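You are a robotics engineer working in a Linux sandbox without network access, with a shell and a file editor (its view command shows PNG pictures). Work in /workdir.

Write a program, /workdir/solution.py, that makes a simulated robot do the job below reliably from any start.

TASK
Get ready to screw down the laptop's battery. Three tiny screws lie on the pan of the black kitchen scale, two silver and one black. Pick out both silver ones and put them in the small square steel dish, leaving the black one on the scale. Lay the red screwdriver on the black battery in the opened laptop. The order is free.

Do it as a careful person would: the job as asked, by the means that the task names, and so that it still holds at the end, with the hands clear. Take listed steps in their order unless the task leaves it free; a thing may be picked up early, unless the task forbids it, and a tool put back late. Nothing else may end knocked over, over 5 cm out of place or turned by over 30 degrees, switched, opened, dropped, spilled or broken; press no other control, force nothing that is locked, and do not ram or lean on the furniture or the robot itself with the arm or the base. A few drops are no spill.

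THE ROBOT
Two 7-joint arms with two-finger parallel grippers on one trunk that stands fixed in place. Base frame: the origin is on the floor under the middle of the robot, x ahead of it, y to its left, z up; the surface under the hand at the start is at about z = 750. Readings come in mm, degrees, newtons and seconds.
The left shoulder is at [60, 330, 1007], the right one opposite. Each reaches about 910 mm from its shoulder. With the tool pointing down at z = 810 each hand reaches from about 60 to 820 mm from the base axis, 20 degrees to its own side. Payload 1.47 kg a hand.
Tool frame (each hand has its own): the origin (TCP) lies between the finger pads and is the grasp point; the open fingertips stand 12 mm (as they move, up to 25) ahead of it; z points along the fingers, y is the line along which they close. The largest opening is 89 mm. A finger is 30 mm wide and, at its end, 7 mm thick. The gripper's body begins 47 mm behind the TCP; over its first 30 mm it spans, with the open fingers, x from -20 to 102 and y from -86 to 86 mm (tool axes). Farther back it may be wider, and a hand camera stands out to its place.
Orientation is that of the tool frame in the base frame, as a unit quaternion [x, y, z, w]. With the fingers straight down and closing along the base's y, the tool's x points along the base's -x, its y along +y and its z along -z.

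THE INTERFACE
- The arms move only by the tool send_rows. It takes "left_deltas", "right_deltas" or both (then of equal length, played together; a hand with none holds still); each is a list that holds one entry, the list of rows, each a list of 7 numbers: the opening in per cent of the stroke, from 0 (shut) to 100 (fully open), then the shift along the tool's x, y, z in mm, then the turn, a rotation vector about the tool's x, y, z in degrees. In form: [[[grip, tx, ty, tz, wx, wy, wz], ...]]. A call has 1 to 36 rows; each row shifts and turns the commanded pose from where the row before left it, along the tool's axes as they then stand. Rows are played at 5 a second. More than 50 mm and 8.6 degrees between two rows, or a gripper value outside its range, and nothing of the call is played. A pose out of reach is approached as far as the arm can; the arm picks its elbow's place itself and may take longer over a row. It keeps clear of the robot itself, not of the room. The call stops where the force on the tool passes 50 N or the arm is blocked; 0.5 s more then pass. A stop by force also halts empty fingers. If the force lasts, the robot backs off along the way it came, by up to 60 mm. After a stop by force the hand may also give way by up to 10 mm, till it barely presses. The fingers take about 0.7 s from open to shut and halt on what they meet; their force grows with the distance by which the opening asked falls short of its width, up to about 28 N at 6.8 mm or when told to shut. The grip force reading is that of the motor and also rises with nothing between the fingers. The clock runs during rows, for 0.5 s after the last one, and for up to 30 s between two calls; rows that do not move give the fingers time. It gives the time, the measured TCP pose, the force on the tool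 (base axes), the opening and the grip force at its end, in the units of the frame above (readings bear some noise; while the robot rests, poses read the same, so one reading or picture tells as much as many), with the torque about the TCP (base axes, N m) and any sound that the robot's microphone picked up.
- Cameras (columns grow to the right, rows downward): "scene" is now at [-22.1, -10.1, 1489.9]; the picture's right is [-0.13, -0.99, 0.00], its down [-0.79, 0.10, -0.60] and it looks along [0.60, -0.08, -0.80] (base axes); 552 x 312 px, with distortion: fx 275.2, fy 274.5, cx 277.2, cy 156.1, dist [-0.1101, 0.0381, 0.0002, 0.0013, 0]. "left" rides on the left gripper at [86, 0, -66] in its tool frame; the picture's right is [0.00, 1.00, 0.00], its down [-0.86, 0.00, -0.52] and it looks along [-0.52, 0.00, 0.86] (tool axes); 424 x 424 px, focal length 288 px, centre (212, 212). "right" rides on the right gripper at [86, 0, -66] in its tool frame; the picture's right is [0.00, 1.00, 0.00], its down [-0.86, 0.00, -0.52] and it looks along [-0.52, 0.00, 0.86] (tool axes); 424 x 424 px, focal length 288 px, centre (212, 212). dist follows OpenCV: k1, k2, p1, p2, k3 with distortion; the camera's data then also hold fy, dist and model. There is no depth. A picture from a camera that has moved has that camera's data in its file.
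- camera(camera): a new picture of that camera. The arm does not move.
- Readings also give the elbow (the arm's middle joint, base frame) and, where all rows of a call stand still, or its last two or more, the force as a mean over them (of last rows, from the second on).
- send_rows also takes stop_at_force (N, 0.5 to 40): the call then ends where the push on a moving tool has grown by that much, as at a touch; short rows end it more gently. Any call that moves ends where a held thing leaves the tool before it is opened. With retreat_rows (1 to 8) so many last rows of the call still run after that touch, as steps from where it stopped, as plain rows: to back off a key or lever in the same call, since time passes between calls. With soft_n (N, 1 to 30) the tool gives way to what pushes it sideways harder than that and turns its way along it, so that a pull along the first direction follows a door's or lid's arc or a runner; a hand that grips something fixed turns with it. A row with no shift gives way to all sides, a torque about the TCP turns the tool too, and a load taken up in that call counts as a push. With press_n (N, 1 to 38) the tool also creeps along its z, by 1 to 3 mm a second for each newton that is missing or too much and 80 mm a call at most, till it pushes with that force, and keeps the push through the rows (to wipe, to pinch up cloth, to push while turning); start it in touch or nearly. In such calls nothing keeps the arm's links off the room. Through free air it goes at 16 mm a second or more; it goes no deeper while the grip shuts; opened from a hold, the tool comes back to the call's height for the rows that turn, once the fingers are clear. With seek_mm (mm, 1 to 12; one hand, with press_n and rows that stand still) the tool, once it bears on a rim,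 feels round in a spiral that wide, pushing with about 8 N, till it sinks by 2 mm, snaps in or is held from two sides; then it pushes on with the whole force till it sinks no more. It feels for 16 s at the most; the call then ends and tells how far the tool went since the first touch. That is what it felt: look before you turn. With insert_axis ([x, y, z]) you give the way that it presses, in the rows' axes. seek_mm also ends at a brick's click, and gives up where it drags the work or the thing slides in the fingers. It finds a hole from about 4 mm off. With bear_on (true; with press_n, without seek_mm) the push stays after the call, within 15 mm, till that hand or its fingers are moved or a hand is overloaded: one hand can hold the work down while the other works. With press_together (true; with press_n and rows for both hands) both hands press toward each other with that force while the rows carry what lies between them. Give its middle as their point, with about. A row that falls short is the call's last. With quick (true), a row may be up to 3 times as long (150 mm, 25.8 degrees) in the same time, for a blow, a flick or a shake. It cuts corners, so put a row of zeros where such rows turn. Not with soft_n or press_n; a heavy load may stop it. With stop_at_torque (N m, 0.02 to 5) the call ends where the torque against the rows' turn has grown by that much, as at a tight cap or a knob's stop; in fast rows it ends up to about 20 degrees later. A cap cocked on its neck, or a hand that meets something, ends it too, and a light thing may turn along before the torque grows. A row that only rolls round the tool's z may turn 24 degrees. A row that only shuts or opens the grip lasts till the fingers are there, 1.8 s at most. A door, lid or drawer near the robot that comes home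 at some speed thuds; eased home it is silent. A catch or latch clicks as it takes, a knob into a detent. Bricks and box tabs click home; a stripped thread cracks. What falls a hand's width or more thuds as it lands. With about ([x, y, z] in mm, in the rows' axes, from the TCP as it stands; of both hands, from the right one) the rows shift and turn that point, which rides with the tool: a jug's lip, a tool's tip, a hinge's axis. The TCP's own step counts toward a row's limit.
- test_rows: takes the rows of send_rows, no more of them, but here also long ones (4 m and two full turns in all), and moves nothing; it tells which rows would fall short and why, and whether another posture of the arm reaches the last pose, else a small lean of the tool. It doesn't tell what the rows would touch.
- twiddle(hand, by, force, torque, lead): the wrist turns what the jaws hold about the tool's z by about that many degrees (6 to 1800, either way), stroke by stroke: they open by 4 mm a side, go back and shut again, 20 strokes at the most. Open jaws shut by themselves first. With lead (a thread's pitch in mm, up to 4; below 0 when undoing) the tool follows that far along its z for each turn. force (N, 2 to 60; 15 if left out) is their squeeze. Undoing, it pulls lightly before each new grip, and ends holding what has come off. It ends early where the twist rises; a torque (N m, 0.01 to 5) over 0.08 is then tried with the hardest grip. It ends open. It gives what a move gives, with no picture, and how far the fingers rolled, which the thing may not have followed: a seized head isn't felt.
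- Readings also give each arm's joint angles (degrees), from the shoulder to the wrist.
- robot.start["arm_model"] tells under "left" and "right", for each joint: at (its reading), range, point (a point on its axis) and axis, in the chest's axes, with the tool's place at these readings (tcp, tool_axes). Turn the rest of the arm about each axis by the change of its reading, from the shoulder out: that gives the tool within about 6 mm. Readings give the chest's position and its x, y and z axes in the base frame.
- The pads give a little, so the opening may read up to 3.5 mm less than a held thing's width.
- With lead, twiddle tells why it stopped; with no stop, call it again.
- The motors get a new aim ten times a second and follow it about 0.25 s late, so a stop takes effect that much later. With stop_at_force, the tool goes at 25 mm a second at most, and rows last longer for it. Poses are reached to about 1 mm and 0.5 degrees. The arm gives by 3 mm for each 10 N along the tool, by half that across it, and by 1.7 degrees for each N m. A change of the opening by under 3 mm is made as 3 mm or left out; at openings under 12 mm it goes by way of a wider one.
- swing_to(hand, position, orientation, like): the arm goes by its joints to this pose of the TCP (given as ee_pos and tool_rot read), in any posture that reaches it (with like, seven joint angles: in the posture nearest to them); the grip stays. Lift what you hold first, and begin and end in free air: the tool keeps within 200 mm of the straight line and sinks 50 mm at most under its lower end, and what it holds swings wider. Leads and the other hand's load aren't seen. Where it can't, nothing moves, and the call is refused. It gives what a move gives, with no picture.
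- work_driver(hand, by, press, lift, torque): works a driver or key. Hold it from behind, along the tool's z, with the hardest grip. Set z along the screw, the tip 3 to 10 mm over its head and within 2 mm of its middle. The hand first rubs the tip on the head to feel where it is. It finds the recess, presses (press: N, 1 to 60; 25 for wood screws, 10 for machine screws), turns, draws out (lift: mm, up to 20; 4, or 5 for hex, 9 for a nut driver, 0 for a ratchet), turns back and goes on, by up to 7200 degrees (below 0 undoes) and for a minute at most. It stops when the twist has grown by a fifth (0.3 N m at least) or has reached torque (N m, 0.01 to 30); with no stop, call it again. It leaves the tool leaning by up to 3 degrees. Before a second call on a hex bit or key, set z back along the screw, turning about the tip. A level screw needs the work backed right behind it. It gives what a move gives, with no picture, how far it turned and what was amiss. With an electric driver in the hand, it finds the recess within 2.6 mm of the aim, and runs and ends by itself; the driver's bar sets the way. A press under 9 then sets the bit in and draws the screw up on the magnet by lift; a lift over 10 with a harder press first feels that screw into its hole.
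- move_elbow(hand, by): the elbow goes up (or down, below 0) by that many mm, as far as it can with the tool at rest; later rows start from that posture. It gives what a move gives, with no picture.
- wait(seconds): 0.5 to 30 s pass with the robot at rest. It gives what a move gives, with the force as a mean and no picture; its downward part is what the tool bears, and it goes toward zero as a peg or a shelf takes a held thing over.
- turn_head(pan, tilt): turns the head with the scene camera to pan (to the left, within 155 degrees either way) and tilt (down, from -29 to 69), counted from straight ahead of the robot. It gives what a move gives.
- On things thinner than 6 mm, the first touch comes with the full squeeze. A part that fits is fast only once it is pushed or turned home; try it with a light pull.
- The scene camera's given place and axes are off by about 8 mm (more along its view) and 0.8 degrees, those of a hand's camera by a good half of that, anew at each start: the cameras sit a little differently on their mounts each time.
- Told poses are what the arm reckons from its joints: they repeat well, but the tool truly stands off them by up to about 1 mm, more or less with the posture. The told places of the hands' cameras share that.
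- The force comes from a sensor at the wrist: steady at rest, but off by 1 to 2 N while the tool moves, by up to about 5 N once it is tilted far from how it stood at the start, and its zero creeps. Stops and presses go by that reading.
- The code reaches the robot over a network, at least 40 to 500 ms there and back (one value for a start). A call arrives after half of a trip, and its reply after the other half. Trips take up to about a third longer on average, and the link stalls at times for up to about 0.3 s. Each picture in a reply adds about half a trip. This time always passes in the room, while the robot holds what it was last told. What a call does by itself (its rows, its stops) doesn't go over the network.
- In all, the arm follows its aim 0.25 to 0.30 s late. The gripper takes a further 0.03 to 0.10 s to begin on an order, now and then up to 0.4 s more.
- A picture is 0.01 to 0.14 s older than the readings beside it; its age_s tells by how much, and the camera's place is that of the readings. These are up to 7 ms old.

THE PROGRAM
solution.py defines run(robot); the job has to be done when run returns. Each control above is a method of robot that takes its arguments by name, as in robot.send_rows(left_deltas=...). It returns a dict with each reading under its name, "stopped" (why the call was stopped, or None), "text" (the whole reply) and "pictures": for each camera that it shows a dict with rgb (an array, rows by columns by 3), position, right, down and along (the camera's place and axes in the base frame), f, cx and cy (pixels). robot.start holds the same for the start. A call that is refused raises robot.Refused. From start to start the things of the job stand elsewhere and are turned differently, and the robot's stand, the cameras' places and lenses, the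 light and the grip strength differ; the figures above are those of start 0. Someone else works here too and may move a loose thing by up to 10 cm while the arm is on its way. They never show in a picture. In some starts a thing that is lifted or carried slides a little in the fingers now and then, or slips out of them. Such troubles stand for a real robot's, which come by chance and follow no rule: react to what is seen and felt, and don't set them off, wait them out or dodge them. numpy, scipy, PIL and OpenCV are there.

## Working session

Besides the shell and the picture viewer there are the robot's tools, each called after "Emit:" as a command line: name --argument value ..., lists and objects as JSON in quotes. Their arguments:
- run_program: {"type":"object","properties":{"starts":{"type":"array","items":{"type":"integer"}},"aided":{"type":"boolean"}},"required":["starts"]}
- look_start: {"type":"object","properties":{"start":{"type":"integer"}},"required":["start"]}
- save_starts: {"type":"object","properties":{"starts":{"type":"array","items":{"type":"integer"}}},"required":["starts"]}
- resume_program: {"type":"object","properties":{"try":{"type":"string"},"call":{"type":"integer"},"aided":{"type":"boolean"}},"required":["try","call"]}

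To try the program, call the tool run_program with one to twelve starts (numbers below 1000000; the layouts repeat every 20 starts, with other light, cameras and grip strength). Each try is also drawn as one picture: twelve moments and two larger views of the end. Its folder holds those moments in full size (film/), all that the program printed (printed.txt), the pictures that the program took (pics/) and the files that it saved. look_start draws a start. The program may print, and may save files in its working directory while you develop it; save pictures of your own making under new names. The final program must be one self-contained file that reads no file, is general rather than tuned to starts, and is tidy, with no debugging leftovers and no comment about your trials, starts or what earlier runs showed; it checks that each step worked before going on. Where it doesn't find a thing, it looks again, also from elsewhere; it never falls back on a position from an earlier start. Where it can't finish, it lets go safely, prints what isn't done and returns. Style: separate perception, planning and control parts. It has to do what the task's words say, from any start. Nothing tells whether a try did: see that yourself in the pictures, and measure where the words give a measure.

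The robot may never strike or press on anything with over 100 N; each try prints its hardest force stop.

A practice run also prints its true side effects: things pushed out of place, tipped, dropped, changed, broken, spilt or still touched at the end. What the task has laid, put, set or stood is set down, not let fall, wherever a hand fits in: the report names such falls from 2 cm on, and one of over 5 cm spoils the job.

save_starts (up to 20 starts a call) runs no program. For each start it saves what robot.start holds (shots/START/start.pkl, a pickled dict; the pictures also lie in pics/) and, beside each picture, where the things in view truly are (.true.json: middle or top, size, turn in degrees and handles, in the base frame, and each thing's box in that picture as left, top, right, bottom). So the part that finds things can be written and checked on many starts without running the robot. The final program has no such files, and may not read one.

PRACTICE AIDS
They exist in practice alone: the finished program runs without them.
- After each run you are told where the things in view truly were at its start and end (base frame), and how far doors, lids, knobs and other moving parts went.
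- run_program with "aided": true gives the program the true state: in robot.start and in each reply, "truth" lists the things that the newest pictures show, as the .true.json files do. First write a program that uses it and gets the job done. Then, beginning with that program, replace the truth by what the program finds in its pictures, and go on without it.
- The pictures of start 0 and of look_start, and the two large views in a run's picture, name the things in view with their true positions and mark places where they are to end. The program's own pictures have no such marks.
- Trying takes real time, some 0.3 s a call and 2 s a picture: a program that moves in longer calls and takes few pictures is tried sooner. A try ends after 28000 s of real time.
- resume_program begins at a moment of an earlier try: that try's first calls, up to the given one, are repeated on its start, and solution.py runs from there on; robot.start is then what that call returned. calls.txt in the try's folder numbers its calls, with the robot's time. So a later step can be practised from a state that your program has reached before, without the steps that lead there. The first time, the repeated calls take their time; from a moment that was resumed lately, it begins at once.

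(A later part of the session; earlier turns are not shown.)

```bash
cd /workdir && wc -l core.py && sed -n 1,420p core.py
```

```text
1131 core.py
"""Lays the red screwdriver on the laptop's battery and moves the two silver screws to the dish.

The left hand does the screwdriver, the right hand the screws. Each hand first calibrates its
camera on the grain of the bench and then finds things in top views computed from its pictures.
Lengths are in mm and angles in degrees, in the robot's base frame.
"""
import itertools
from dataclasses import dataclass
from typing import Callable

import cv2
import numpy as np
from scipy import ndimage
from scipy.optimize import least_squares
from scipy.spatial.transform import Rotation

# ======================================================================================
# Measures of the robot and of the things
# ======================================================================================

STROKE = 89.0
FINGER_WIDTH, FINGER_THICKNESS = 30.0, 8.0
CAMERA_AT = np.array([86.5, 0.0, -66.4])
CAMERA_AXES = np.array([[0, 1, 0], [-0.856, 0, -0.517], [-0.517, 0, 0.856]])
SHOULDERS = {"left": np.array([60.0, 330.0]), "right": np.array([60.0, -330.0])}

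BENCH_Z = 750.0
PAN_Z = BENCH_Z + 18
DISH_FLOOR_Z, DISH_RIM_Z = BENCH_Z + 4, BENCH_Z + 30
BATTERY_Z = BENCH_Z + 17
SCREW_HEIGHT, SCREW_RADIUS = 5.0, 2.5
BUTTON_RADIUS = 13.0
HANDLE_RADIUS, DRIVER_LENGTH = 10.5, 155.0


def tip_length(opening):
    """How far the fingertips stand ahead of the TCP at this opening."""
    return float(np.interp(opening, [0, 22, 36, 53, 70, 89], [25, 25, 24.3, 22.3, 18.5, 12]))


def heading(yaw):
    return np.array([np.cos(np.radians(yaw)), np.sin(np.radians(yaw))])


def at_height(xy, z):
    xy = np.asarray(xy, float)
    return np.concatenate([xy, np.full(xy.shape[:-1] + (1,), z)], -1)


def distance(a, b):
    return np.linalg.norm(np.subtract(a, b), axis=-1)


def tool_rotation(yaw, lean=0.0):
    """Fingers down, their width along the heading yaw, then leant about that heading."""
    return Rotation.from_euler("ZX", [yaw, -lean], degrees=True) * Rotation.from_quat([0, 1, 0, 0])


@dataclass
class Rectangle:
    """A level rectangle whose first side runs along the heading yaw."""
    centre: np.ndarray
    yaw: float
    size: tuple = (0.0, 0.0)
    score: float = 0.0

    def local(self, xy):
        return (xy - self.centre) @ np.array([heading(self.yaw), heading(self.yaw + 90)]).T

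    def outside(self, xy, corner=0.0):
        """Distance from the outline, its corners rounded by that radius; below zero within it."""
        beyond = np.abs(self.local(xy)) - np.array(self.size) / 2 + corner
        return np.linalg.norm(np.maximum(beyond, 0), axis=-1) + np.minimum(beyond.max(-1), 0) - corner


class Grid:
    """A square raster on a level plane: rows run along x, columns along y."""

    def __init__(self, centre, half, step):
        self.step = step
        ticks = np.arange(-round(half / step), round(half / step) + 1) * step
        self.xy = np.stack(np.meshgrid(centre[0] + ticks, centre[1] + ticks, indexing="ij"), -1)

    def place(self, cells):
        return self.xy[0, 0] + self.step * np.asarray(cells)

    def disc(self, radius):
        size = 2 * round(radius / self.step) + 1
        return cv2.getStructuringElement(cv2.MORPH_ELLIPSE, (size, size))

    def line(self, length, yaw):
        half = round(length / 2 / self.step)
        cells = np.int64(np.round(np.outer(np.arange(-half, half + 1), heading(yaw)))) + half
        line = np.zeros((2 * half + 1, 2 * half + 1), np.uint8)
        line[tuple(cells.T)] = 1
        return line

    def grown(self, mask, by):
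        return cv2.dilate(np.uint8(mask), self.disc(by)) > 0


# ======================================================================================
# Perception: cameras
# ======================================================================================

def ramp(value, zero, one):
    return np.clip((value - zero) / (one - zero), 0, 1)


def blurred(image, sigma):
    return cv2.GaussianBlur(np.float32(image), (0, 0), sigma)


def brightness(rgb):
    return rgb.mean(-1)


def lightness(rgb):
    return np.log(brightness(rgb) + 10)


def darkness(rgb):
    return -lightness(rgb)


def warmth(rgb):
    return np.log((rgb[..., 0] + 4) / (rgb[..., 2] + 4))


def redness(rgb):
    return np.log((rgb[..., 0] + 4) / (rgb[..., 1] + 4))


def wooden(rgb):
    return ramp(warmth(rgb), 0.1, 0.26) * ramp(redness(rgb), 0.6, 0.45)


def grey(rgb):
    return ramp(warmth(rgb), 0.26, 0.1) * ramp(warmth(rgb), -0.42, -0.28)


def black(rgb):
    return grey(rgb) * ramp(brightness(rgb), 80, 56)


class Lens:
    """What is learnt about a hand camera: its colour gains and how it sits off its mount."""

    def __init__(self):
        self.gains = None
        self.mount = np.zeros(6)


class View:
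    """A picture of a hand camera, balanced so that the fingers are grey and the bench is at 100."""

    def __init__(self, picture, opening, lens):
        self.rgb = np.asarray(picture["rgb"])[..., :3].astype(np.float32)
        self.focal = picture["f"]
        self.middle = np.array([picture["cx"], picture["cy"]]) - 0.5
        self.told_at = np.array(picture["position"], float)
        self.told_axes = np.array([picture["right"], picture["down"], picture["along"]], float)
        self.opening, self.lens = opening, lens
        if lens.gains is None:
            lens.gains = self._colour_gains()
        self.rgb *= lens.gains
        self.clear = self._clear_of_fingers()

    def pose(self, mount=None):
        mount = self.lens.mount if mount is None else mount
        turn = Rotation.from_rotvec(mount[3:], degrees=True).as_matrix()
        return self.told_at + mount[:3] @ self.told_axes, turn @ self.told_axes

    def project(self, points):
        at, axes = self.pose()
        local = (points - at) @ axes.T
        return local[..., :2] / np.maximum(local[..., 2:], 1.0) * self.focal + self.middle

    def on_plane(self, pixels, z, mount=None):
        at, axes = self.pose(mount)
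        rays = at_height((pixels - self.middle) / self.focal, 1.0) @ axes
        return at[:2] + rays[..., :2] * (z - at[2]) / rays[..., 2:]

    def top_view(self, grid, z):
        """Colours of the grid's cells on the level plane z, and which cells are in sight."""
        pixels = np.float32(np.clip(self.project(at_height(grid.xy, z)), -10, 5000))
        colours = cv2.remap(self.rgb, pixels, None, cv2.INTER_LINEAR, borderMode=cv2.BORDER_REPLICATE)
        return colours, cv2.remap(self.clear, pixels, None, cv2.INTER_NEAREST) > 0

    def _outline_of(self, tool_points):
        points = self.told_at + (np.array(tool_points) - CAMERA_AT) @ CAMERA_AXES.T @ self.told_axes
        return cv2.convexHull(np.int32(self.project(points)))

    def _colour_gains(self):
        pads, tip = np.zeros(self.rgb.shape[:2], np.uint8), tip_length(self.opening)
        for side in (-1, 1):
            pad = [(x, side * self.opening / 2, z) for x in (-7, 9) for z in (tip - 12, tip - 35)]
            cv2.fillConvexPoly(pads, self._outline_of(pad), 1)
        finger = np.median(self.rgb[pads > 0], 0) + 1
        balance = finger.mean() / finger
        balanced = self.rgb * balance
        bench = balanced[wooden(balanced) > 0.5]
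        return np.float32(balance * 100 / np.median(brightness(bench if len(bench) > 2000 else balanced)))

    def _clear_of_fingers(self):
        clear = np.zeros(self.rgb.shape[:2], np.uint8)
        clear[2:-20, 2:-2] = 1
        inner, tip = self.opening / 2, tip_length(self.opening)
        finger = [(y, z) for y in (inner - 1.5, inner + 13) for z in (tip + 2, tip - 50)]
        linkage = [(inner, tip - 38), (inner + 24, tip - 30), (inner, -45), (80, -45)]
        for side, part in itertools.product((-1, 1), (finger, linkage)):
            corners = [(x, side * y, z) for x in (-18, 18) for y, z in part]
            cv2.fillConvexPoly(clear, self._outline_of(corners), 0)
        return clear


def best_cell(scores):
    return np.array(np.unravel_index(np.argmax(scores), scores.shape))


def fine_peak(scores):
    """The highest score's cell, to a fraction of a cell; None if it lies on the border."""
    row, col = best_cell(scores)
    if not (0 < row < scores.shape[0] - 1 and 0 < col < scores.shape[1] - 1):
        return None
    lines = scores[row - 1:row + 2, col], scores[row, col - 1:col + 2]
    return np.array([row, col]) + [0.5 * (a - c) / min(a - 2 * b + c, -1e-9) for a, b, c in lines]


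def grain_matches(first, second, grid, reach):
    """Pixels at which two views show the same patches of the bench's grain."""
    half, grains, usable = 15, [], True
    for view in (first, second):
        rgb, seen = view.top_view(grid, BENCH_Z)
        grains.append(blurred(lightness(rgb), 0.8) - blurred(lightness(rgb), 6))
        usable = usable & ndimage.minimum_filter(seen & (wooden(blurred(rgb, 2)) > 0.5), 2 * half + 1)
    pairs, edge = [], half + reach
    for row, col in itertools.product(range(edge, len(grid.xy) - edge, 12), repeat=2):
        if usable[row, col]:
            patch = grains[0][row - half:row + half + 1, col - half:col + half + 1]
            window = grains[1][row - edge:row + edge + 1, col - edge:col + edge + 1]
            scores = cv2.matchTemplate(window, patch, cv2.TM_CCOEFF_NORMED)
            peak = fine_peak(scores)
            if peak is not None and scores.max() > 0.7:
                pairs.append([(row, col), peak - reach + (row, col)])
    places = at_height(grid.place(np.reshape(pairs, (-1, 2, 2))), BENCH_Z)
    return first.project(places[:, 0]), second.project(places[:, 1])


def calibrate(views):
    """Sets the camera's mount error so that its views agree on the bench; tells if they then do."""
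    lens, grid = views[0].lens, Grid(np.mean([view.told_at for view in views], 0), 260, 1.0)
    usual_error = np.array([4, 4, 6, 0.4, 0.4, 0.4])

    def gaps(mount, matches):
        return np.concatenate([a.on_plane(p, BENCH_Z, mount) - b.on_plane(q, BENCH_Z, mount)
                               for a, b, p, q in matches])

    def misfit(mount, matches, weights):
        return np.concatenate([(gaps(mount, matches) * weights[:, None]).ravel(), mount / usual_error])

    for reach, tolerances in ((24, (20, 8, 3, 1.5)), (5, (1.5, 1))):
        matches = [(a, b, *grain_matches(a, b, grid, reach)) for a, b in itertools.combinations(views, 2)]
        shares = np.concatenate([np.full(len(p), 8 / np.sqrt(len(p) + 20)) for _, _, p, _ in matches])
        for tolerance in tolerances:
            weights = shares / np.hypot(1, distance(gaps(lens.mount, matches), 0) / tolerance)
            lens.mount = least_squares(misfit, lens.mount, args=(matches, weights)).x
    agreeing = distance(gaps(lens.mount, matches), 0) < 1.5
    return agreeing.sum() >= max(60, 0.6 * len(agreeing))


# ======================================================================================
# Perception: the scale, the dish, the battery and the screwdriver
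# ======================================================================================

@dataclass
class Shape:
    """A thing with a rectangular top, told by the colours within its outline and around it."""
    name: str
    size: tuple
    corner: float
    top: float
    border: float
    within: Callable
    around: Callable
    least_score: float


SCALE = Shape("scale", (220, 170), 16, PAN_Z, 14,
              lambda rgb: grey(rgb) * (1 - 0.7 * ramp(brightness(rgb), 70, 110)), wooden, 0.5)
DISH = Shape("dish", (75, 75), 13, DISH_RIM_Z, 10,
             lambda rgb: grey(rgb) * ramp(brightness(rgb), 25, 60), wooden, 0.56)
BATTERY = Shape("battery", (264, 108), 3, BATTERY_Z, 12,
                black, lambda rgb: (1 - black(rgb)) * (1 - wooden(rgb)), 0.42)


def evidence(views, grid, z, test):
    """How well each cell passes a colour test in the views that show it: -1 to 1, or 0 if unseen."""
    total = count = 0
    for view in views:
        rgb, seen = view.top_view(grid, z)
        total, count = total + seen * (2 * test(blurred(rgb, 0.7)) - 1), count + seen
    return np.float32(total / np.maximum(count, 1))


def fit_shape(views, shape, near, reach):
    """The rectangle that looks most like the shape within reach of a place."""
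    radius = np.hypot(*shape.size) / 2 + shape.border + 4
    coarse = min(shape.size) / 30
    yaws = np.arange(0.0, 90 if shape.size[0] == shape.size[1] else 180, 5)
    for step, span in ((coarse, reach), (1.0, 2 * coarse + 2)):
        grid, stamp = Grid(near, radius + span, step), Grid((0, 0), radius, step)
        maps = [evidence(views, grid, shape.top, test) for test in (shape.within, shape.around)]
        fits = []
        for yaw in yaws:
            outside = Rectangle(np.zeros(2), yaw, shape.size).outside(stamp.xy, shape.corner)
            body = ramp(outside, step / 2, -step / 2)
            parts = (body * np.where(outside > -shape.border, 3, 1),
                     (1 - body) * ramp(outside, shape.border + step, shape.border))
            scores = np.mean([cv2.matchTemplate(image, np.float32(part / part.sum()), cv2.TM_CCORR)
                              for image, part in zip(maps, parts)], 0)
            fits.append(Rectangle(grid.place(best_cell(scores) + len(stamp.xy) // 2), yaw, shape.size,
                                  float(scores.max())))
        best = max(fits, key=lambda fit: fit.score)
        near, yaws = best.centre, best.yaw + np.arange(-5.0, 6)
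    return best


def find_shape(views, shape, near, reach):
    fit = fit_shape(views, shape, near, reach)
    return fit if fit.score > shape.least_score else None


def red_bodies(view, near, reach, z):
    """Solid red things seen from well above, measured as round bars; the score is their red share."""
    grid = Grid(near, reach + 60, 1.0)
    rgb, seen = view.top_view(grid, z)
    rgb = blurred(rgb, 0.7)
    red = seen & (redness(rgb) > 0.6) & (warmth(rgb) - redness(rgb) < 0.3)
    red = cv2.morphologyEx(np.uint8(red), cv2.MORPH_OPEN, grid.disc(1))
    red = np.uint8(ndimage.binary_propagation(cv2.erode(red, grid.disc(4)), mask=red))
    groups, _ = ndimage.label(grid.grown(red, 20))
    bodies = []
    for group in np.unique(groups[cv2.erode(red, grid.disc(6)) > 0]):
        cells = np.argwhere((groups == group) & (red > 0))
        hull = cv2.moments(cv2.convexHull(np.int32(cells)))
        yaw = np.degrees(np.arctan2(2 * hull["mu11"], hull["mu20"] - hull["mu02"]) / 2)
        body = Rectangle(grid.place(np.array([hull["m10"], hull["m01"]]) / hull["m00"]), yaw)
        length, width = np.ptp(body.local(grid.place(cells)), axis=0)
        slope = body.local(view.told_at[:2]) / (view.told_at[2] - z)
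        body.size, body.score = (length, width / np.hypot(1, slope[1])), len(cells) / hull["m00"]
        if np.hypot(*slope) < 1.3:
            bodies.append(body)
    return bodies


def find_handle(views, near, reach, z):
    """The screwdriver's red and black handle, from the view in which it fits best; None if in none."""
    def misfit(body):
        return max(abs(body.size[0] - 101) / 14, abs(body.size[1] - 23) / 7, abs(body.score - 0.63) / 0.2)

    bodies = [body for view in views for body in red_bodies(view, near, reach, z)]
    return min((body for body in bodies if misfit(body) < 1), key=misfit, default=None)


def handle_is_under(view, handle, z):
    """Whether what the fingers leave in sight of the handle still lies on its line."""
    offsets = [np.abs(handle.local(body.centre)) for body in red_bodies(view, handle.centre, 30, z)]
    return any(along < 38 and across < 2.5 for along, across in offsets)


def battery_is_under(view, battery):
    """Whether most of what the hand and the screwdriver leave in sight of the battery is black."""
    grid = Grid(battery.centre, 140, 1.5)
    beside_driver = (battery.outside(grid.xy) < -4) & (np.abs(battery.local(grid.xy)[..., 1]) > 28)
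    votes = evidence([view], grid, BATTERY_Z, black)[beside_driver]
    return (votes > 0).sum() > (votes < 0).sum()


# ======================================================================================
# Perception: screws
# ======================================================================================

@dataclass
class Speck:
    """A spot of some radius that stands out in a quality and is shorter every way than a length."""
    quality: Callable
    radius: float
    length: float


SILVER_HEAD = Speck(lightness, SCREW_RADIUS, 12)
BLACK_SCREW = Speck(darkness, 1.5, 8)
SCREW_ON_STEEL = Speck(darkness, 0.8, 6)
SCREW_ON_WOOD = Speck(lambda rgb: ramp(warmth(rgb), 0.35, 0.0), SCREW_RADIUS, 12)


def contrast_of(speck, view, grid, z):
    """How far each cell on the plane z stands out from all longer things; NaN if it is unseen."""
    rgb, seen = view.top_view(grid, z)
    image = blurred(speck.quality(rgb), 0.4 / grid.step)
    long_things = [cv2.morphologyEx(image, cv2.MORPH_OPEN, grid.line(speck.length, yaw))
                   for yaw in range(0, 180, 15)]
    return np.where(seen, image - np.max(long_things, 0), np.nan)


def mean_over(speck, contrast, grid):
    """The mean over the speck's disc, around each cell."""
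    disc = np.float32(grid.disc(speck.radius))
    seen = ndimage.minimum_filter(np.isfinite(contrast), len(grid.disc(SCREW_RADIUS)))
    return np.where(seen, cv2.filter2D(np.float32(np.nan_to_num(contrast)), -1, disc / disc.sum()), np.nan)


def ranked(maps, share):
    """Per cell, that quantile over the views that show it; 0 where fewer than two do."""
    count = np.isfinite(maps).sum(0)
    rank = np.int64(share * np.maximum(count - 1, 0) + 0.5)
    return np.where(count > 1, np.take_along_axis(np.sort(maps, 0), rank[None], 0)[0], 0)
```

```bash
cd /workdir && sed -n 420,800p core.py
```

```text
def agreed(speck, views, grid, z):
    """Specks that most views show at the same place; glare and reflections shift between views."""
    return ranked([mean_over(speck, contrast_of(speck, view, grid, z), grid) for view in views], 0.3)


def peaks(scores, grid, least, most=6):
    """The places of the highest separate scores above the least, best first."""
    places = []
    while len(places) < most and scores.max() > least:
        places.append(grid.place(best_cell(scores)))
        scores = scores * (distance(grid.xy, places[-1]) > 7)
    return places


@dataclass
class Pan:
    """Places on the scale: silver screws on the bare pan, the black screw, buttons and lettering."""
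    views: list
    silver: list
    black: list
    buttons: list
    lettering: list


def flat_marks(views, grid, pan):
    """Masks of the large bright marks on the pan, the largest, which is the display, first."""
    tops = [view.top_view(grid, PAN_Z) for view in views]
    darkest = ranked([np.where(seen, brightness(rgb), np.nan) for rgb, seen in tops], 0.0)
    bright = pan & (darkest > 1.7 * np.median(darkest[pan]))
    groups, count = ndimage.label(grid.grown(bright, 3))
    marks = [groups == group for group in range(1, count + 1)]
    large = [mark for mark in marks if np.ptp(grid.xy[mark], axis=0).max() > 22]
    return sorted(large, key=np.sum, reverse=True)


def read_pan(views, scale):
    """Sorts what the views show on the pan; bright spots in the display's row are buttons."""
    grid = Grid(scale.centre, np.hypot(*scale.size) / 2, 0.5)
    outside = scale.outside(grid.xy, SCALE.corner)
    marks = flat_marks(views, grid, outside < -6)
    marked = grid.grown(sum(marks, np.zeros_like(outside)), 2)
    along = scale.local(grid.xy)[..., 0]
    controls = np.abs(along - along[marks[0]].mean()) < 14 if marks else marked
    shine = agreed(SILVER_HEAD, views, grid, PAN_Z + SCREW_HEIGHT) * (outside < -1) * ~marked
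    silver = peaks(shine * ~controls, grid, 0.28)
    bare = (outside < -10) & ~grid.grown(marked | controls | (shine > 0.28), 6)
    shade = agreed(BLACK_SCREW, views, grid, PAN_Z + 1) * bare
    return Pan(views, silver, peaks(shade, grid, 0.04, most=1), peaks(shine * controls, grid, 0.2, most=2),
               [grid.xy[mark].mean(0) for mark in marks[1:]])


def strokes(view, grid, z):
    """Bright strokes on the plane z, from 0 to 1, and by how much each is warmer than the rest."""
    rgb, seen = view.top_view(grid, z)
    rgb, middle = blurred(rgb, 1.0), distance(grid.xy, grid.xy.mean((0, 1))) < 20
    ground = cv2.morphologyEx(brightness(rgb), cv2.MORPH_OPEN, grid.disc(4.5))
    span = np.maximum(np.percentile(brightness(rgb)[middle], 98) - ground, 30)
    bright = np.where(seen, ramp(brightness(rgb) - ground, 0, span), np.nan)
    usual = np.median(warmth(rgb)[middle & (brightness(rgb) >= np.percentile(brightness(rgb)[middle], 92))])
    return bright, bright * (warmth(rgb) - usual)


def heads_over_lettering(views, lettering, scale):
    """Screws amid print: above the print's plane all views show them alike, and they look warmer."""
    grid = Grid(lettering, 36, 0.4)

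    def bright_in_all(z):
        return ranked([strokes(view, grid, z)[0] for view in views], 0.0)

    near = distance(grid.xy, lettering) < 25
    print_z = max(PAN_Z + np.arange(-3, 3.1, 0.5), key=lambda z: bright_in_all(z)[near].sum())
    z = print_z + SCREW_HEIGHT
    raised = mean_over(SILVER_HEAD, bright_in_all(z), grid)
    warm = ranked([mean_over(SILVER_HEAD, strokes(view, grid, z)[1], grid) for view in views], 0.5)
    return peaks((raised / 0.28 + warm / 0.032) * (scale.outside(grid.xy) < -6), grid, 1.0)


def screws_new_on_pan(views, earlier_views, scale):
    """Bright specks that earlier views of the pan did not show, such as a screw that fell on it."""
    grid = Grid(scale.centre, np.hypot(*scale.size) / 2, 0.5)
    now = agreed(SILVER_HEAD, views, grid, PAN_Z + SCREW_RADIUS)
    earlier = agreed(SILVER_HEAD, earlier_views, grid, PAN_Z + SCREW_RADIUS)
    gain = now - cv2.dilate(np.float32(earlier), grid.disc(2))
    return peaks(gain * (scale.outside(grid.xy, SCALE.corner) < -2), grid, 0.15)


def screw_in_view(view, expected, z):
    """Where one view shows a silver screw near the expected place; None if it is plainly not there."""
    grid = Grid(expected, 14, 0.4)
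    shine = np.nan_to_num(mean_over(SILVER_HEAD, contrast_of(SILVER_HEAD, view, grid, z), grid))
    found = peaks(shine * (distance(grid.xy, expected) < 5), grid, 0.2, most=1)
    in_glare = np.median(brightness(view.top_view(grid, z)[0])[distance(grid.xy, expected) < 7]) > 120
    return found[0] if found else expected if in_glare else None


def screws_in_dish(views, dish):
    """Specks on the dish's floor, against which a screw shows by its dark recess and edges."""
    grid = Grid(dish.centre, 50, 0.4)
    contrast = agreed(SCREW_ON_STEEL, views, grid, DISH_FLOOR_Z + SCREW_HEIGHT - 1)
    return peaks(contrast * (dish.outside(grid.xy, 14) < -5), grid, 0.06)


def screws_on_bench(views, near, scale, dish):
    """Grey specks on the bare wood around a place."""
    grid = Grid(near, 110, 0.5)
    z = BENCH_Z + SCREW_RADIUS
    steel = agreed(SCREW_ON_WOOD, views, grid, z)
    bare = blurred(evidence(views, grid, z, wooden), 6 / grid.step) > 0.3
    return peaks(steel * bare * (scale.outside(grid.xy) > 3) * (dish.outside(grid.xy) > 3), grid, 0.3)


# ======================================================================================
# Planning
# ======================================================================================

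SCREW_OPENING, SCREW_RELEASE = 22.0, 13.0
HANDLE_OPENING = 30.0
HANDLE_DEPTH = 17.0
LEANS = (0, 10, -10, 20, -20, 28, -28)
SAFE_Z, SWING_Z = BENCH_Z + 270, BENCH_Z + 180
CARRY_Z = DISH_RIM_Z + 36

# The part of the bench that a hand searches, as its middle and how far it extends from there.
SEARCH_AREAS = {"left": ((680, 50), 380), "right": ((550, -130), 420)}

# Viewpoints as (x, y, z, yaw): the first group of a hand is its usual survey, the others widen it.
SURVEYS = {
    "left": [
        [(590, 70, 1010, 10), (600, 190, 970, 60), (560, 120, 950, 130), (540, 150, 960, 230)],
        [(560, -60, 1020, 5), (620, 40, 1000, 90), (480, 260, 1040, 120), (420, 60, 1020, 200)],
    ],
    "right": [
        [(450, -300, 1000, -40), (500, -170, 970, -150), (440, -150, 990, -270)],
        [(480, -450, 1020, -90), (560, -300, 1020, -200), (520, 0, 1020, -240), (400, -20, 1020, -60)],
    ],
}
RESTS = {"left": ((400, 340, 1050), 90), "right": ((400, -330, 1050), -90)}


def bearing(hand, xy):
    x, y = np.asarray(xy[:2]) - SHOULDERS[hand]
    return np.degrees(np.arctan2(y, x))


def drawn_in(hand, xy, radius):
    """The nearest place that lies within this radius of the shoulder."""
    return SHOULDERS[hand] + min(radius, distance(xy, SHOULDERS[hand])) * heading(bearing(hand, xy))


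def easy_yaw(hand, xy):
    """The yaw at which the last wrist joint stands in the middle of its range."""
    return bearing(hand, xy) + (180 if hand == "left" else -180)


def nearest_yaw(hand, xy, yaw, symmetry):
    """Of the yaws that differ from this one by the symmetry, the easiest on the wrist."""
    middle = easy_yaw(hand, xy)
    return middle + (yaw - middle + symmetry / 2) % symmetry - symmetry / 2


def easy_posture(hand, xy, yaw):
    """Joint angles with the elbow up and the arm in one upright plane."""
    side = 1 if hand == "left" else -1
    return [-side * bearing(hand, xy), 10, 0, 105, 0, 65, side * (yaw - easy_yaw(hand, xy))]


def places_around(xy, radius, count):
    return [xy + radius * heading(90 + 360 * index / count) for index in range(count)]


def viewpoints_around(hand, xy, z, count, beyond=0.0):
    """Viewpoints that look at one place from evenly spread sides."""
    turns = (np.arange(count) - (count - 1) / 2) * min(120, 250 / (count - 1))
    return [(*(xy + beyond * heading(yaw)), z, yaw) for yaw in easy_yaw(hand, xy) + turns]


def viewpoints_before(hand, xy, z):
    """Viewpoints that look at a far place from the robot's side, so that the fingers hide none of it."""
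    yaws = easy_yaw(hand, xy) - np.array([145, 120]) * (1 if hand == "left" else -1)
    return [(*drawn_in(hand, xy - 125 * heading(yaw), 650), z, yaw) for yaw in yaws]


def handle_height(handle, battery):
    """Height of the handle's axis: it lies either on the laptop or on the bench."""
    on_laptop = battery.outside(handle.centre) < 12
    return (BATTERY_Z if on_laptop else BENCH_Z + 1) + HANDLE_RADIUS


def lies_on_battery(handle, battery):
    ends = handle.centre + np.outer([-0.5, 0.5], DRIVER_LENGTH * heading(handle.yaw))
    return battery.outside(ends).max() < -5


def over_handle(axis_point, yaw, lean, gap):
    """The TCP's place with the fingers that far short of holding a handle at this point."""
    return axis_point - (HANDLE_DEPTH + gap) * tool_rotation(yaw, lean).apply([0, 0, 1])


def plan_driver_release(hand, battery):
    """Where and at which yaw to lay the handle: along the battery, just this side of its middle."""
    yaw = nearest_yaw(hand, battery.centre, battery.yaw, 180)
    away = heading(yaw + 90) * np.sign(heading(yaw + 90) @ heading(bearing(hand, battery.centre)))
    return at_height(battery.centre - 8 * away, BATTERY_Z + HANDLE_RADIUS), yaw


def outline_points(rectangle, corner):
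    grid = Grid(rectangle.centre, np.hypot(*rectangle.size) / 2 + 4, 2.0)
    return list(grid.xy[np.abs(rectangle.outside(grid.xy, corner)) < 1.5])


def finger_clearance(xy, yaw, opening, obstacles):
    """The gap between the fingers' footprint and the nearest obstacle, given as (x, y, radius)."""
    footprint = Rectangle(xy, yaw, (FINGER_WIDTH, opening + 2 * FINGER_THICKNESS))
    obstacles = np.reshape(obstacles, (-1, 3))
    return np.min(footprint.outside(obstacles[:, :2]) - obstacles[:, 2], initial=np.inf)


def plan_screw_grasp(hand, screw, obstacles):
    """The fingers' offset from the screw and their yaw, for the most room from the obstacles."""
    def merit(choice):
        turn, slide = choice
        yaw = easy_yaw(hand, screw) + turn
        room = finger_clearance(screw + slide * heading(yaw), yaw, SCREW_OPENING, obstacles)
        return min(room, 8) - 0.5 * abs(slide) - abs(turn) / 200

    turn, slide = max(itertools.product(range(-90, 91, 10), (0, -4, 4, -8, 8)), key=merit)
    yaw = easy_yaw(hand, screw) + turn
    return slide * heading(yaw), yaw


def plan_screw_release(hand, dish, screws):
    """Where and at which yaw to set a screw down: square to the dish and off the screws in it."""
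    obstacles = [(*screw, SCREW_RADIUS) for screw in screws]
    square = nearest_yaw(hand, dish.centre, dish.yaw, 90)
    choices = [(dish.centre + side * heading(yaw + 90), yaw)
               for yaw in (square, square + 90, square - 90) for side in (11, -11)]
    return max(choices, key=lambda choice: min(finger_clearance(*choice, SCREW_RELEASE, obstacles), 2))


# ======================================================================================
# Control
# ======================================================================================

class Trouble(Exception):
    """A step that did not go as planned."""


class Arm:
    """An arm with its gripper and hand camera. A pose is the TCP's place, a yaw and a lean."""

    def __init__(self, robot, hand):
        self.robot, self.hand, self.lens = robot, hand, Lens()
        self.opening, self.yaw = STROKE, 0.0
        self._note(robot.start)

    def look(self):
        return View(self.robot.camera(camera=self.hand)["pictures"][self.hand], self.width, self.lens)

    def look_from(self, viewpoints):
        """A view from each viewpoint within reach, beginning at the nearer end of the list."""
        if abs(viewpoints[-1][3] - self.yaw) < abs(viewpoints[0][3] - self.yaw):
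            viewpoints = viewpoints[::-1]
        views = []
        for *place, yaw in viewpoints:
            self.untwist(place, yaw)
            if self.reaches(place, yaw):
                self.move(place, yaw)
                views.append(self.look())
        if not views:
            raise Trouble("no viewpoint is within reach")
        return views

    def holds(self):
        return self.opening == 0 and self.width > 1.0

    def reaches(self, place, yaw, lean=0.0):
        rows = self._rows_to(np.asarray(place, float), yaw, lean, 100.0, 20.0)
        return "fall short" not in self.robot.test_rows(**{self.hand + "_deltas": [rows]})["text"]

    def move(self, place, yaw=None, lean=0.0, step=40.0, within=3.0, **options):
        """Goes straight to a pose, correcting by the measured one."""
        place, yaw = np.asarray(place, float), self.yaw if yaw is None else yaw
        for _ in range(4):
            self._play(self._rows_to(place, yaw, lean, step, 7.5)[:22] + self._rest(1), **options)
            if self.stopped:
                raise Trouble("the hand was stopped on its way")
            miss, twist = distance(place, self.place), np.hypot(yaw - self.yaw, lean - self.lean)
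            if miss < within and twist < 1.5:
                return
        if miss > 4 or twist > 3:
            raise Trouble("a pose is out of reach")

    def rise_to(self, z):
        if self.place[2] < z:
            self.move(at_height(self.place[:2], z), lean=self.lean, step=15.0, within=5.0)

    def swing(self, place, yaw):
        """Goes through free air to a pose and takes up the easy posture, or stays if it cannot."""
        try:
            reply = self.robot.swing_to(hand=self.hand, position=[float(v) for v in place],
                                        orientation=tool_rotation(yaw).as_quat().tolist(),
                                        like=[float(v) for v in easy_posture(self.hand, place, yaw)])
        except self.robot.Refused:
            return
        self.yaw = yaw
        self._note(reply)

    def untwist(self, place, yaw):
        """Turns of the wrist draw the shoulder round with them; a swing over the next place undoes that."""
        twist = abs(self.joints[0] - easy_posture(self.hand, self.place, self.yaw)[0])
        if twist > 45 and not self.holds():
            self.rise_to(SWING_Z)
            self.swing(at_height(place[:2], max(SWING_Z, place[2])), yaw)

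    def advance(self, by, step=10.0, **options):
        """Goes along the fingers, or back if below zero."""
        count = int(np.ceil(abs(by) / step))
        self._play([[self._grip(), 0, 0, float(by / count), 0, 0, 0]] * count, **options)

    def feel_down(self, lowest, force):
        """Advances till a touch, or till the TCP is as low as given; tells if it touched."""
        while self.place[2] > lowest + 1.5:
            before = self.place[2]
            self.advance(min(before - lowest, 60.0), step=2.0, stop_at_force=force)
            if self.stopped or self.place[2] > before - 0.5:
                self.advance(-1.0)
                return True
        return False

    def set_opening(self, opening):
        if opening != self.opening:
            self.opening = opening
            self._play(self._rest(4))

    def shut_pressing(self, force):
        """Shuts the fingers while they bear on the surface, so that they do not ride up on a low thing."""
        self._play(self._rest(4), press_n=force)
        self.opening = 0.0
        self._play(self._rest(6), press_n=force)

    def _grip(self):
        return 100 * self.opening / STROKE

    def _rest(self, count):
        return [[self._grip(), 0, 0, 0, 0, 0, 0]] * count

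    def _rows_to(self, place, yaw, lean, step, turn_step):
        turn = np.hypot(yaw - self.yaw, lean - self.lean)
        count = max(1, int(np.ceil(max(distance(place, self.place) / step, turn / turn_step))))
        rows, rotation = [], self.rotation
        for part in np.arange(1, count + 1) / count:
            following = tool_rotation(self.yaw + part * (yaw - self.yaw),
                                      self.lean + part * (lean - self.lean))
            shift = rotation.inv().apply((place - self.place) / count)
            twist = (rotation.inv() * following).as_rotvec(degrees=True)
            rows.append([self._grip(), *shift.tolist(), *twist.tolist()])
            rotation = following
        return rows

    def _play(self, rows, **options):
        self._note(self.robot.send_rows(**{self.hand + "_deltas": [rows]}, **options))

    def _note(self, reply):
        self.place = np.array(reply[self.hand + "_ee_pos"], float)
        self.rotation = Rotation.from_quat(reply[self.hand + "_tool_rot"])
        self.width = reply[self.hand + "_gripper_width"]
        self.joints = reply[self.hand + "_joint angles"]
        self.stopped = reply.get("stopped")
        yaw, roll, _ = (self.rotation * tool_rotation(0).inv()).as_euler("ZXY", degrees=True)
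        self.yaw += (yaw - self.yaw + 180) % 360 - 180
        self.lean = -roll


# ======================================================================================
# The job
# ======================================================================================

class Errand:
    """One hand's part of the job. Its step looks, acts if need be and tells if all is done."""
    aim = ""
```

```bash
cd /workdir && sed -n 800,1200p core.py
```

```text
    aim = ""
    attempts = 0
    release_opening = STROKE

    def __init__(self, arm):
        self.arm = arm
        self.calibrated = False

    def step(self):
        raise NotImplementedError

    def carry_out(self):
        """Repeats the step till the errand is done; returns None, or why it is not done."""
        problem = self._repeat_step()
        self._safely(self.let_go)
        self.park()
        return problem

    def park(self):
        self._safely(self._clear_bench)
        self.arm.swing(*RESTS[self.arm.hand])

    def views_from_above(self, viewpoints):
        self._clear_bench()
        self.arm.swing(viewpoints[0][:3], viewpoints[0][3])
        return self.arm.look_from(viewpoints)

    def surveys(self):
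        """Yields fresh views of the bench, more each time, once the camera is calibrated."""
        views = []
        for viewpoints in SURVEYS[self.arm.hand]:
            views += self.views_from_above(viewpoints)
            self.calibrated = self.calibrated or calibrate(views)
            if self.calibrated:
                yield views

    def search(self, *shapes):
        for views in self.surveys():
            found = [find_shape(views, shape, *SEARCH_AREAS[self.arm.hand]) for shape in shapes]
            if all(found):
                return found
        raise Trouble("cannot find the " + " and the ".join(shape.name for shape in shapes))

    def require_hold(self):
        if not self.arm.holds():
            raise Trouble("nothing is in the fingers")

    def let_go(self):
        """Sets down whatever is in the fingers, right under them."""
        if self.arm.holds():
            self.arm.feel_down(BENCH_Z + 20, 3.0)
            self.arm.set_opening(self.release_opening)

    def _repeat_step(self):
        troubles = []
        for _ in range(self.attempts):
            try:
                if self.step():
                    return None
                troubles.clear()
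            except (Trouble, self.arm.robot.Refused) as trouble:
                print(f"Trouble in trying to {self.aim}: {trouble}")
                self._safely(self._back_off)
                troubles.append(str(trouble))
                if troubles.count(str(trouble)) == 4:
                    return str(trouble)
        return "it did not work out in the attempts allowed"

    def _back_off(self):
        if self.arm.place[2] < CARRY_Z + 20:
            self.arm.advance(self.arm.place[2] - CARRY_Z - 20)
        if not self.arm.holds():
            self.arm.set_opening(STROKE)

    def _clear_bench(self):
        """Draws the hand up and in towards its shoulder, where it has room to swing."""
        arm = self.arm
        self._back_off()
        if arm.place[2] < SAFE_Z - 30:
            arm.move(at_height(drawn_in(arm.hand, arm.place[:2], 480), SAFE_Z), within=10.0)

    def _safely(self, action):
        try:
            action()
        except (Trouble, self.arm.robot.Refused) as trouble:
            print(f"The {self.arm.hand} hand was held up: {trouble}")


class DriverErrand(Errand):
    aim = "lay the red screwdriver on the battery"
    attempts = 8
    release_opening = HANDLE_OPENING

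    def __init__(self, arm):
        super().__init__(arm)
        self.battery = None

    def step(self):
        handle = self._find_handle(self._look_at_battery())
        if lies_on_battery(handle, self.battery):
            return True
        try:
            self._pick(handle, handle_height(handle, self.battery))
            self._lay(self.battery)
        finally:
            self.let_go()
        return False

    def _look_at_battery(self):
        for _ in range(2):
            place = (self.battery or self.search(BATTERY)[0]).centre
            views = self.views_from_above(viewpoints_before(self.arm.hand, place, BENCH_Z + 240))
            self.battery = find_shape(views, BATTERY, place, 130)
            if self.battery:
                return views
        raise Trouble("the battery is not where it was")

    def _find_handle(self, first_views):
        for views in itertools.chain([first_views], self.surveys()):
            handle = find_handle(views, self.battery.centre, 300, BATTERY_Z)
            handle = handle and find_handle(views, handle.centre, 30, handle_height(handle, self.battery))
            if handle:
                return handle
        raise Trouble("cannot find the screwdriver")

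    def _least_lean(self, axis_point, yaw, gaps):
        """The hand leans about the handle's axis where it cannot reach so far upright."""
        farther = axis_point + at_height(8 * heading(bearing(self.arm.hand, axis_point)), 0)
        for lean in LEANS:
            if all(self.arm.reaches(over_handle(farther, yaw, lean, gap), yaw, lean) for gap in gaps):
                return lean
        raise Trouble("the place is out of reach")

    def _pick(self, handle, z):
        """Grips the handle across its middle, looking twice on the way down, and lifts it a little."""
        arm = self.arm
        yaw = nearest_yaw(arm.hand, handle.centre, handle.yaw, 180)
        lean = self._least_lean(at_height(handle.centre, z), yaw, (0, 80))
        arm.move(over_handle(at_height(handle.centre, z), yaw, lean, 80), yaw, lean)
        seen = find_handle([arm.look()], handle.centre, 30, z)
        if not seen or distance(seen.centre, handle.centre) > 20:
            raise Trouble("the screwdriver is not where it was")
        yaw = nearest_yaw(arm.hand, seen.centre, seen.yaw, 180)
        grip_point = at_height(seen.centre, z)
        arm.set_opening(HANDLE_OPENING)
        arm.move(over_handle(grip_point, yaw, lean, 34), yaw, lean, step=20.0, within=1.0)
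        if not handle_is_under(arm.look(), seen, z):
            raise Trouble("the screwdriver is not under the fingers")
        grip_z = over_handle(grip_point, yaw, lean, 0)[2]
        arm.feel_down(grip_z - 0.5, 3.0)
        arm.set_opening(0.0)
        if abs(arm.width - 2 * HANDLE_RADIUS) > 5:
            arm.set_opening(HANDLE_OPENING)
            raise Trouble("the fingers did not close on the handle")
        arm.rise_to(BATTERY_Z + HANDLE_RADIUS + HANDLE_DEPTH + 18)
        self.require_hold()

    def _lay(self, battery):
        """Carries the screwdriver low over the battery and lets go once it touches."""
        arm = self.arm
        point, yaw = plan_driver_release(arm.hand, battery)
        lean = self._least_lean(point, yaw, (-5, 50))
        arm.move(over_handle(point, yaw, lean, 18), yaw, lean, step=20.0)
        self.require_hold()
        if not battery_is_under(arm.look(), battery):
            raise Trouble("the battery is not where it was")
        if not arm.feel_down(over_handle(point, yaw, lean, -8)[2], 3.0):
            raise Trouble("the screwdriver did not touch the battery")
        arm.set_opening(HANDLE_OPENING)
        arm.advance(-50.0)


class ScrewErrand(Errand):
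    aim = "put both silver screws in the dish"
    attempts = 16
    release_opening = SCREW_RELEASE

    def __init__(self, arm):
        super().__init__(arm)
        self.scale = self.dish = self.first_pan = None
        self.in_dish = []
        self.lifted = 0
        self.missed = []      # places at which a pick has failed
        self.lost_at = None   # where the hand was when it last found itself without its screw

    def step(self):
        if self.scale is None:
            self.scale, self.dish = self.search(SCALE, DISH)
        if not self.arm.holds():
            self._look_in_dish()
            pan = self._look_at_pan()
            if min(self.lifted, len(self.in_dish)) >= 2 and not self._worth_trying(pan.silver):
                if not pan.black:
                    print("The black screw could not be made out on the scale.")
                return True
            self._pick(*self._choose_screw(pan))
        try:
            self._put_in_dish()
        except Trouble:
            if not self.arm.holds():
                self.lost_at = self.arm.place[:2]
            raise
        return False

    def _views_around(self, place, z, count, beyond=0.0):
        return self.arm.look_from(viewpoints_around(self.arm.hand, place, z, count, beyond))

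    def _views_of(self, shape, place, z, count, beyond=0.0):
        """The shape and views from all round it, centred anew if it is not at that place."""
        for _ in range(3):
            views = self._views_around(place, z, count, beyond)
            found = find_shape(views, shape, place, 130)
            if found and distance(found.centre, place) < 12:
                return found, views
            place = (found or self.search(shape)[0]).centre
        raise Trouble(f"the {shape.name} is not where it was")

    def _look_in_dish(self):
        self.arm.set_opening(STROKE)
        self.dish, views = self._views_of(DISH, self.dish.centre, DISH_RIM_Z + 55, 3, beyond=45)
        self.in_dish = screws_in_dish(views, self.dish)

    def _look_at_pan(self):
        before = self.scale.centre
        self.scale, views = self._views_of(SCALE, before, PAN_Z + 112, 4)
        pan = read_pan(views, self.scale)
        if self.first_pan is None or distance(self.scale.centre, before) > 4:
            self.first_pan = pan
        return pan

    def _worth_trying(self, places):
        """The places at which fewer than three picks have failed."""
        return [place for place in places if sum(distance(place, miss) < 6 for miss in self.missed) < 3]

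    def _choose_screw(self, pan):
        """A silver screw's place, the height it lies on, and the obstacles for the fingers."""
        for screws in self._screws_on_pan(pan):
            for screw in self._worth_trying(screws):
                others = pan.black + self.first_pan.black + [each for each in screws if each is not screw]
                buttons = [(*button, BUTTON_RADIUS) for button in self.first_pan.buttons]
                return screw, PAN_Z, buttons + [(*other, SCREW_RADIUS) for other in others]
        for screws in self._screws_on_bench():
            for screw in self._worth_trying(screws):
                walls = outline_points(self.scale, SCALE.corner) + outline_points(self.dish, DISH.corner)
                return screw, BENCH_Z, [(*point, 2.0) for point in walls]
        raise Trouble("cannot find a silver screw")

    def _screws_on_pan(self, pan):
        """Yields the silver screws in plain sight, then those that take a closer look."""
        yield pan.silver
        if self.missed or self.lost_at is not None:
            yield screws_new_on_pan(pan.views, self.first_pan.views, self.scale)
        for lettering in pan.lettering:
            yield heads_over_lettering(self._views_around(lettering, PAN_Z + 50, 5), lettering, self.scale)
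        views = list(pan.views)
        for side in (-50, 50):
            views += self._views_around(self.scale.centre + side * heading(self.scale.yaw), PAN_Z + 95, 3)
        yield read_pan(views, self.scale).silver

    def _screws_on_bench(self):
        """Yields the screws on each patch of the bench, around where one was lost or else the scale."""
        if self.lost_at is None:
            patches = places_around(self.scale.centre, 140, 6)
        else:
            patches = [self.lost_at] + places_around(self.lost_at, 110, 4)
        for patch in patches:
            views = self._views_around(drawn_in(self.arm.hand, patch, 700), BENCH_Z + 100, 4)
            yield screws_on_bench(views, patch, self.scale, self.dish)

    def _pick(self, screw, floor, obstacles):
        """Feels down to the surface with the fingers on either side of the screw and pinches it."""
        arm = self.arm
        may_have_toppled = bool(self.missed) or self.lost_at is not None
        self.missed.append(screw)
        offset, yaw = plan_screw_grasp(arm.hand, screw, obstacles)
        if finger_clearance(screw + offset, yaw, SCREW_OPENING, obstacles) < 0:
            raise Trouble("there is no room for the fingers beside the screw")
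        above, touch_z = at_height(screw + offset, CARRY_Z + 10), floor + tip_length(SCREW_OPENING)
        arm.untwist(above, yaw)
        arm.move(above, yaw, within=2.0)
        arm.set_opening(SCREW_OPENING)
        arm.move(at_height(screw + offset, touch_z + 13), yaw, step=5.0, within=1.5, stop_at_force=4.0)
        seen = screw_in_view(arm.look(), screw, floor + SCREW_HEIGHT)
        if seen is None:
            raise Trouble("the screw is not under the fingers")
        if distance(seen, screw) > 2:
            arm.move(at_height(seen + offset, touch_z + 13), yaw, within=1.0, stop_at_force=4.0)
        if not arm.feel_down(touch_z - 6, 2.0) or arm.place[2] > touch_z + 4.5:
            raise Trouble("the fingers did not come down beside the screw")
        if may_have_toppled:
            arm.shut_pressing(8.0)
        else:
            arm.set_opening(0.0)
        self.require_hold()
        self.missed.pop()
        self.lifted += 1

    def _put_in_dish(self):
        """Carries the screw just over the rim, sees that the dish is there and sets it on the floor."""
        arm = self.arm
        arm.rise_to(CARRY_Z)
        self.require_hold()
        for _ in range(3):
            spot, yaw = plan_screw_release(arm.hand, self.dish, self.in_dish)
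            arm.move(at_height(self.dish.centre + 35 * heading(yaw), CARRY_Z), yaw, step=25.0)
            self.require_hold()
            seen = find_shape([arm.look()], DISH, self.dish.centre, 60)
            if seen and distance(seen.centre, self.dish.centre) < 4:
                break
            self.dish = seen or self._views_of(DISH, self.dish.centre, DISH_RIM_Z + 90, 3)[0]
        else:
            raise Trouble("the dish is not where it was")
        arm.move(at_height(spot, CARRY_Z), yaw, step=15.0, within=1.5)
        under = fit_shape([arm.look()], DISH, self.dish.centre, 20)
        if under.score < 0.4 or distance(under.centre, self.dish.centre) > 10:
            raise Trouble("the dish is not under the fingers")
        touch_z = DISH_FLOOR_Z + tip_length(0)
        touched = arm.feel_down(touch_z - 6, 2.0)
        self.require_hold()
        if not touched or arm.place[2] > touch_z + 10:
            raise Trouble("the fingers did not come down on the dish's floor")
        arm.set_opening(SCREW_RELEASE)
        arm.advance(-55.0, step=15.0)


def run(robot):
    driver, screws = DriverErrand(Arm(robot, "left")), ScrewErrand(Arm(robot, "right"))
    screws.park()
    # The screwdriver comes up a second time to see that it has stayed on the battery.
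    problems = {errand.aim: errand.carry_out() for errand in (driver, screws, driver)}
    for aim, problem in problems.items():
        print(f"Not done: {aim} ({problem})" if problem else f"Done: {aim}")
```

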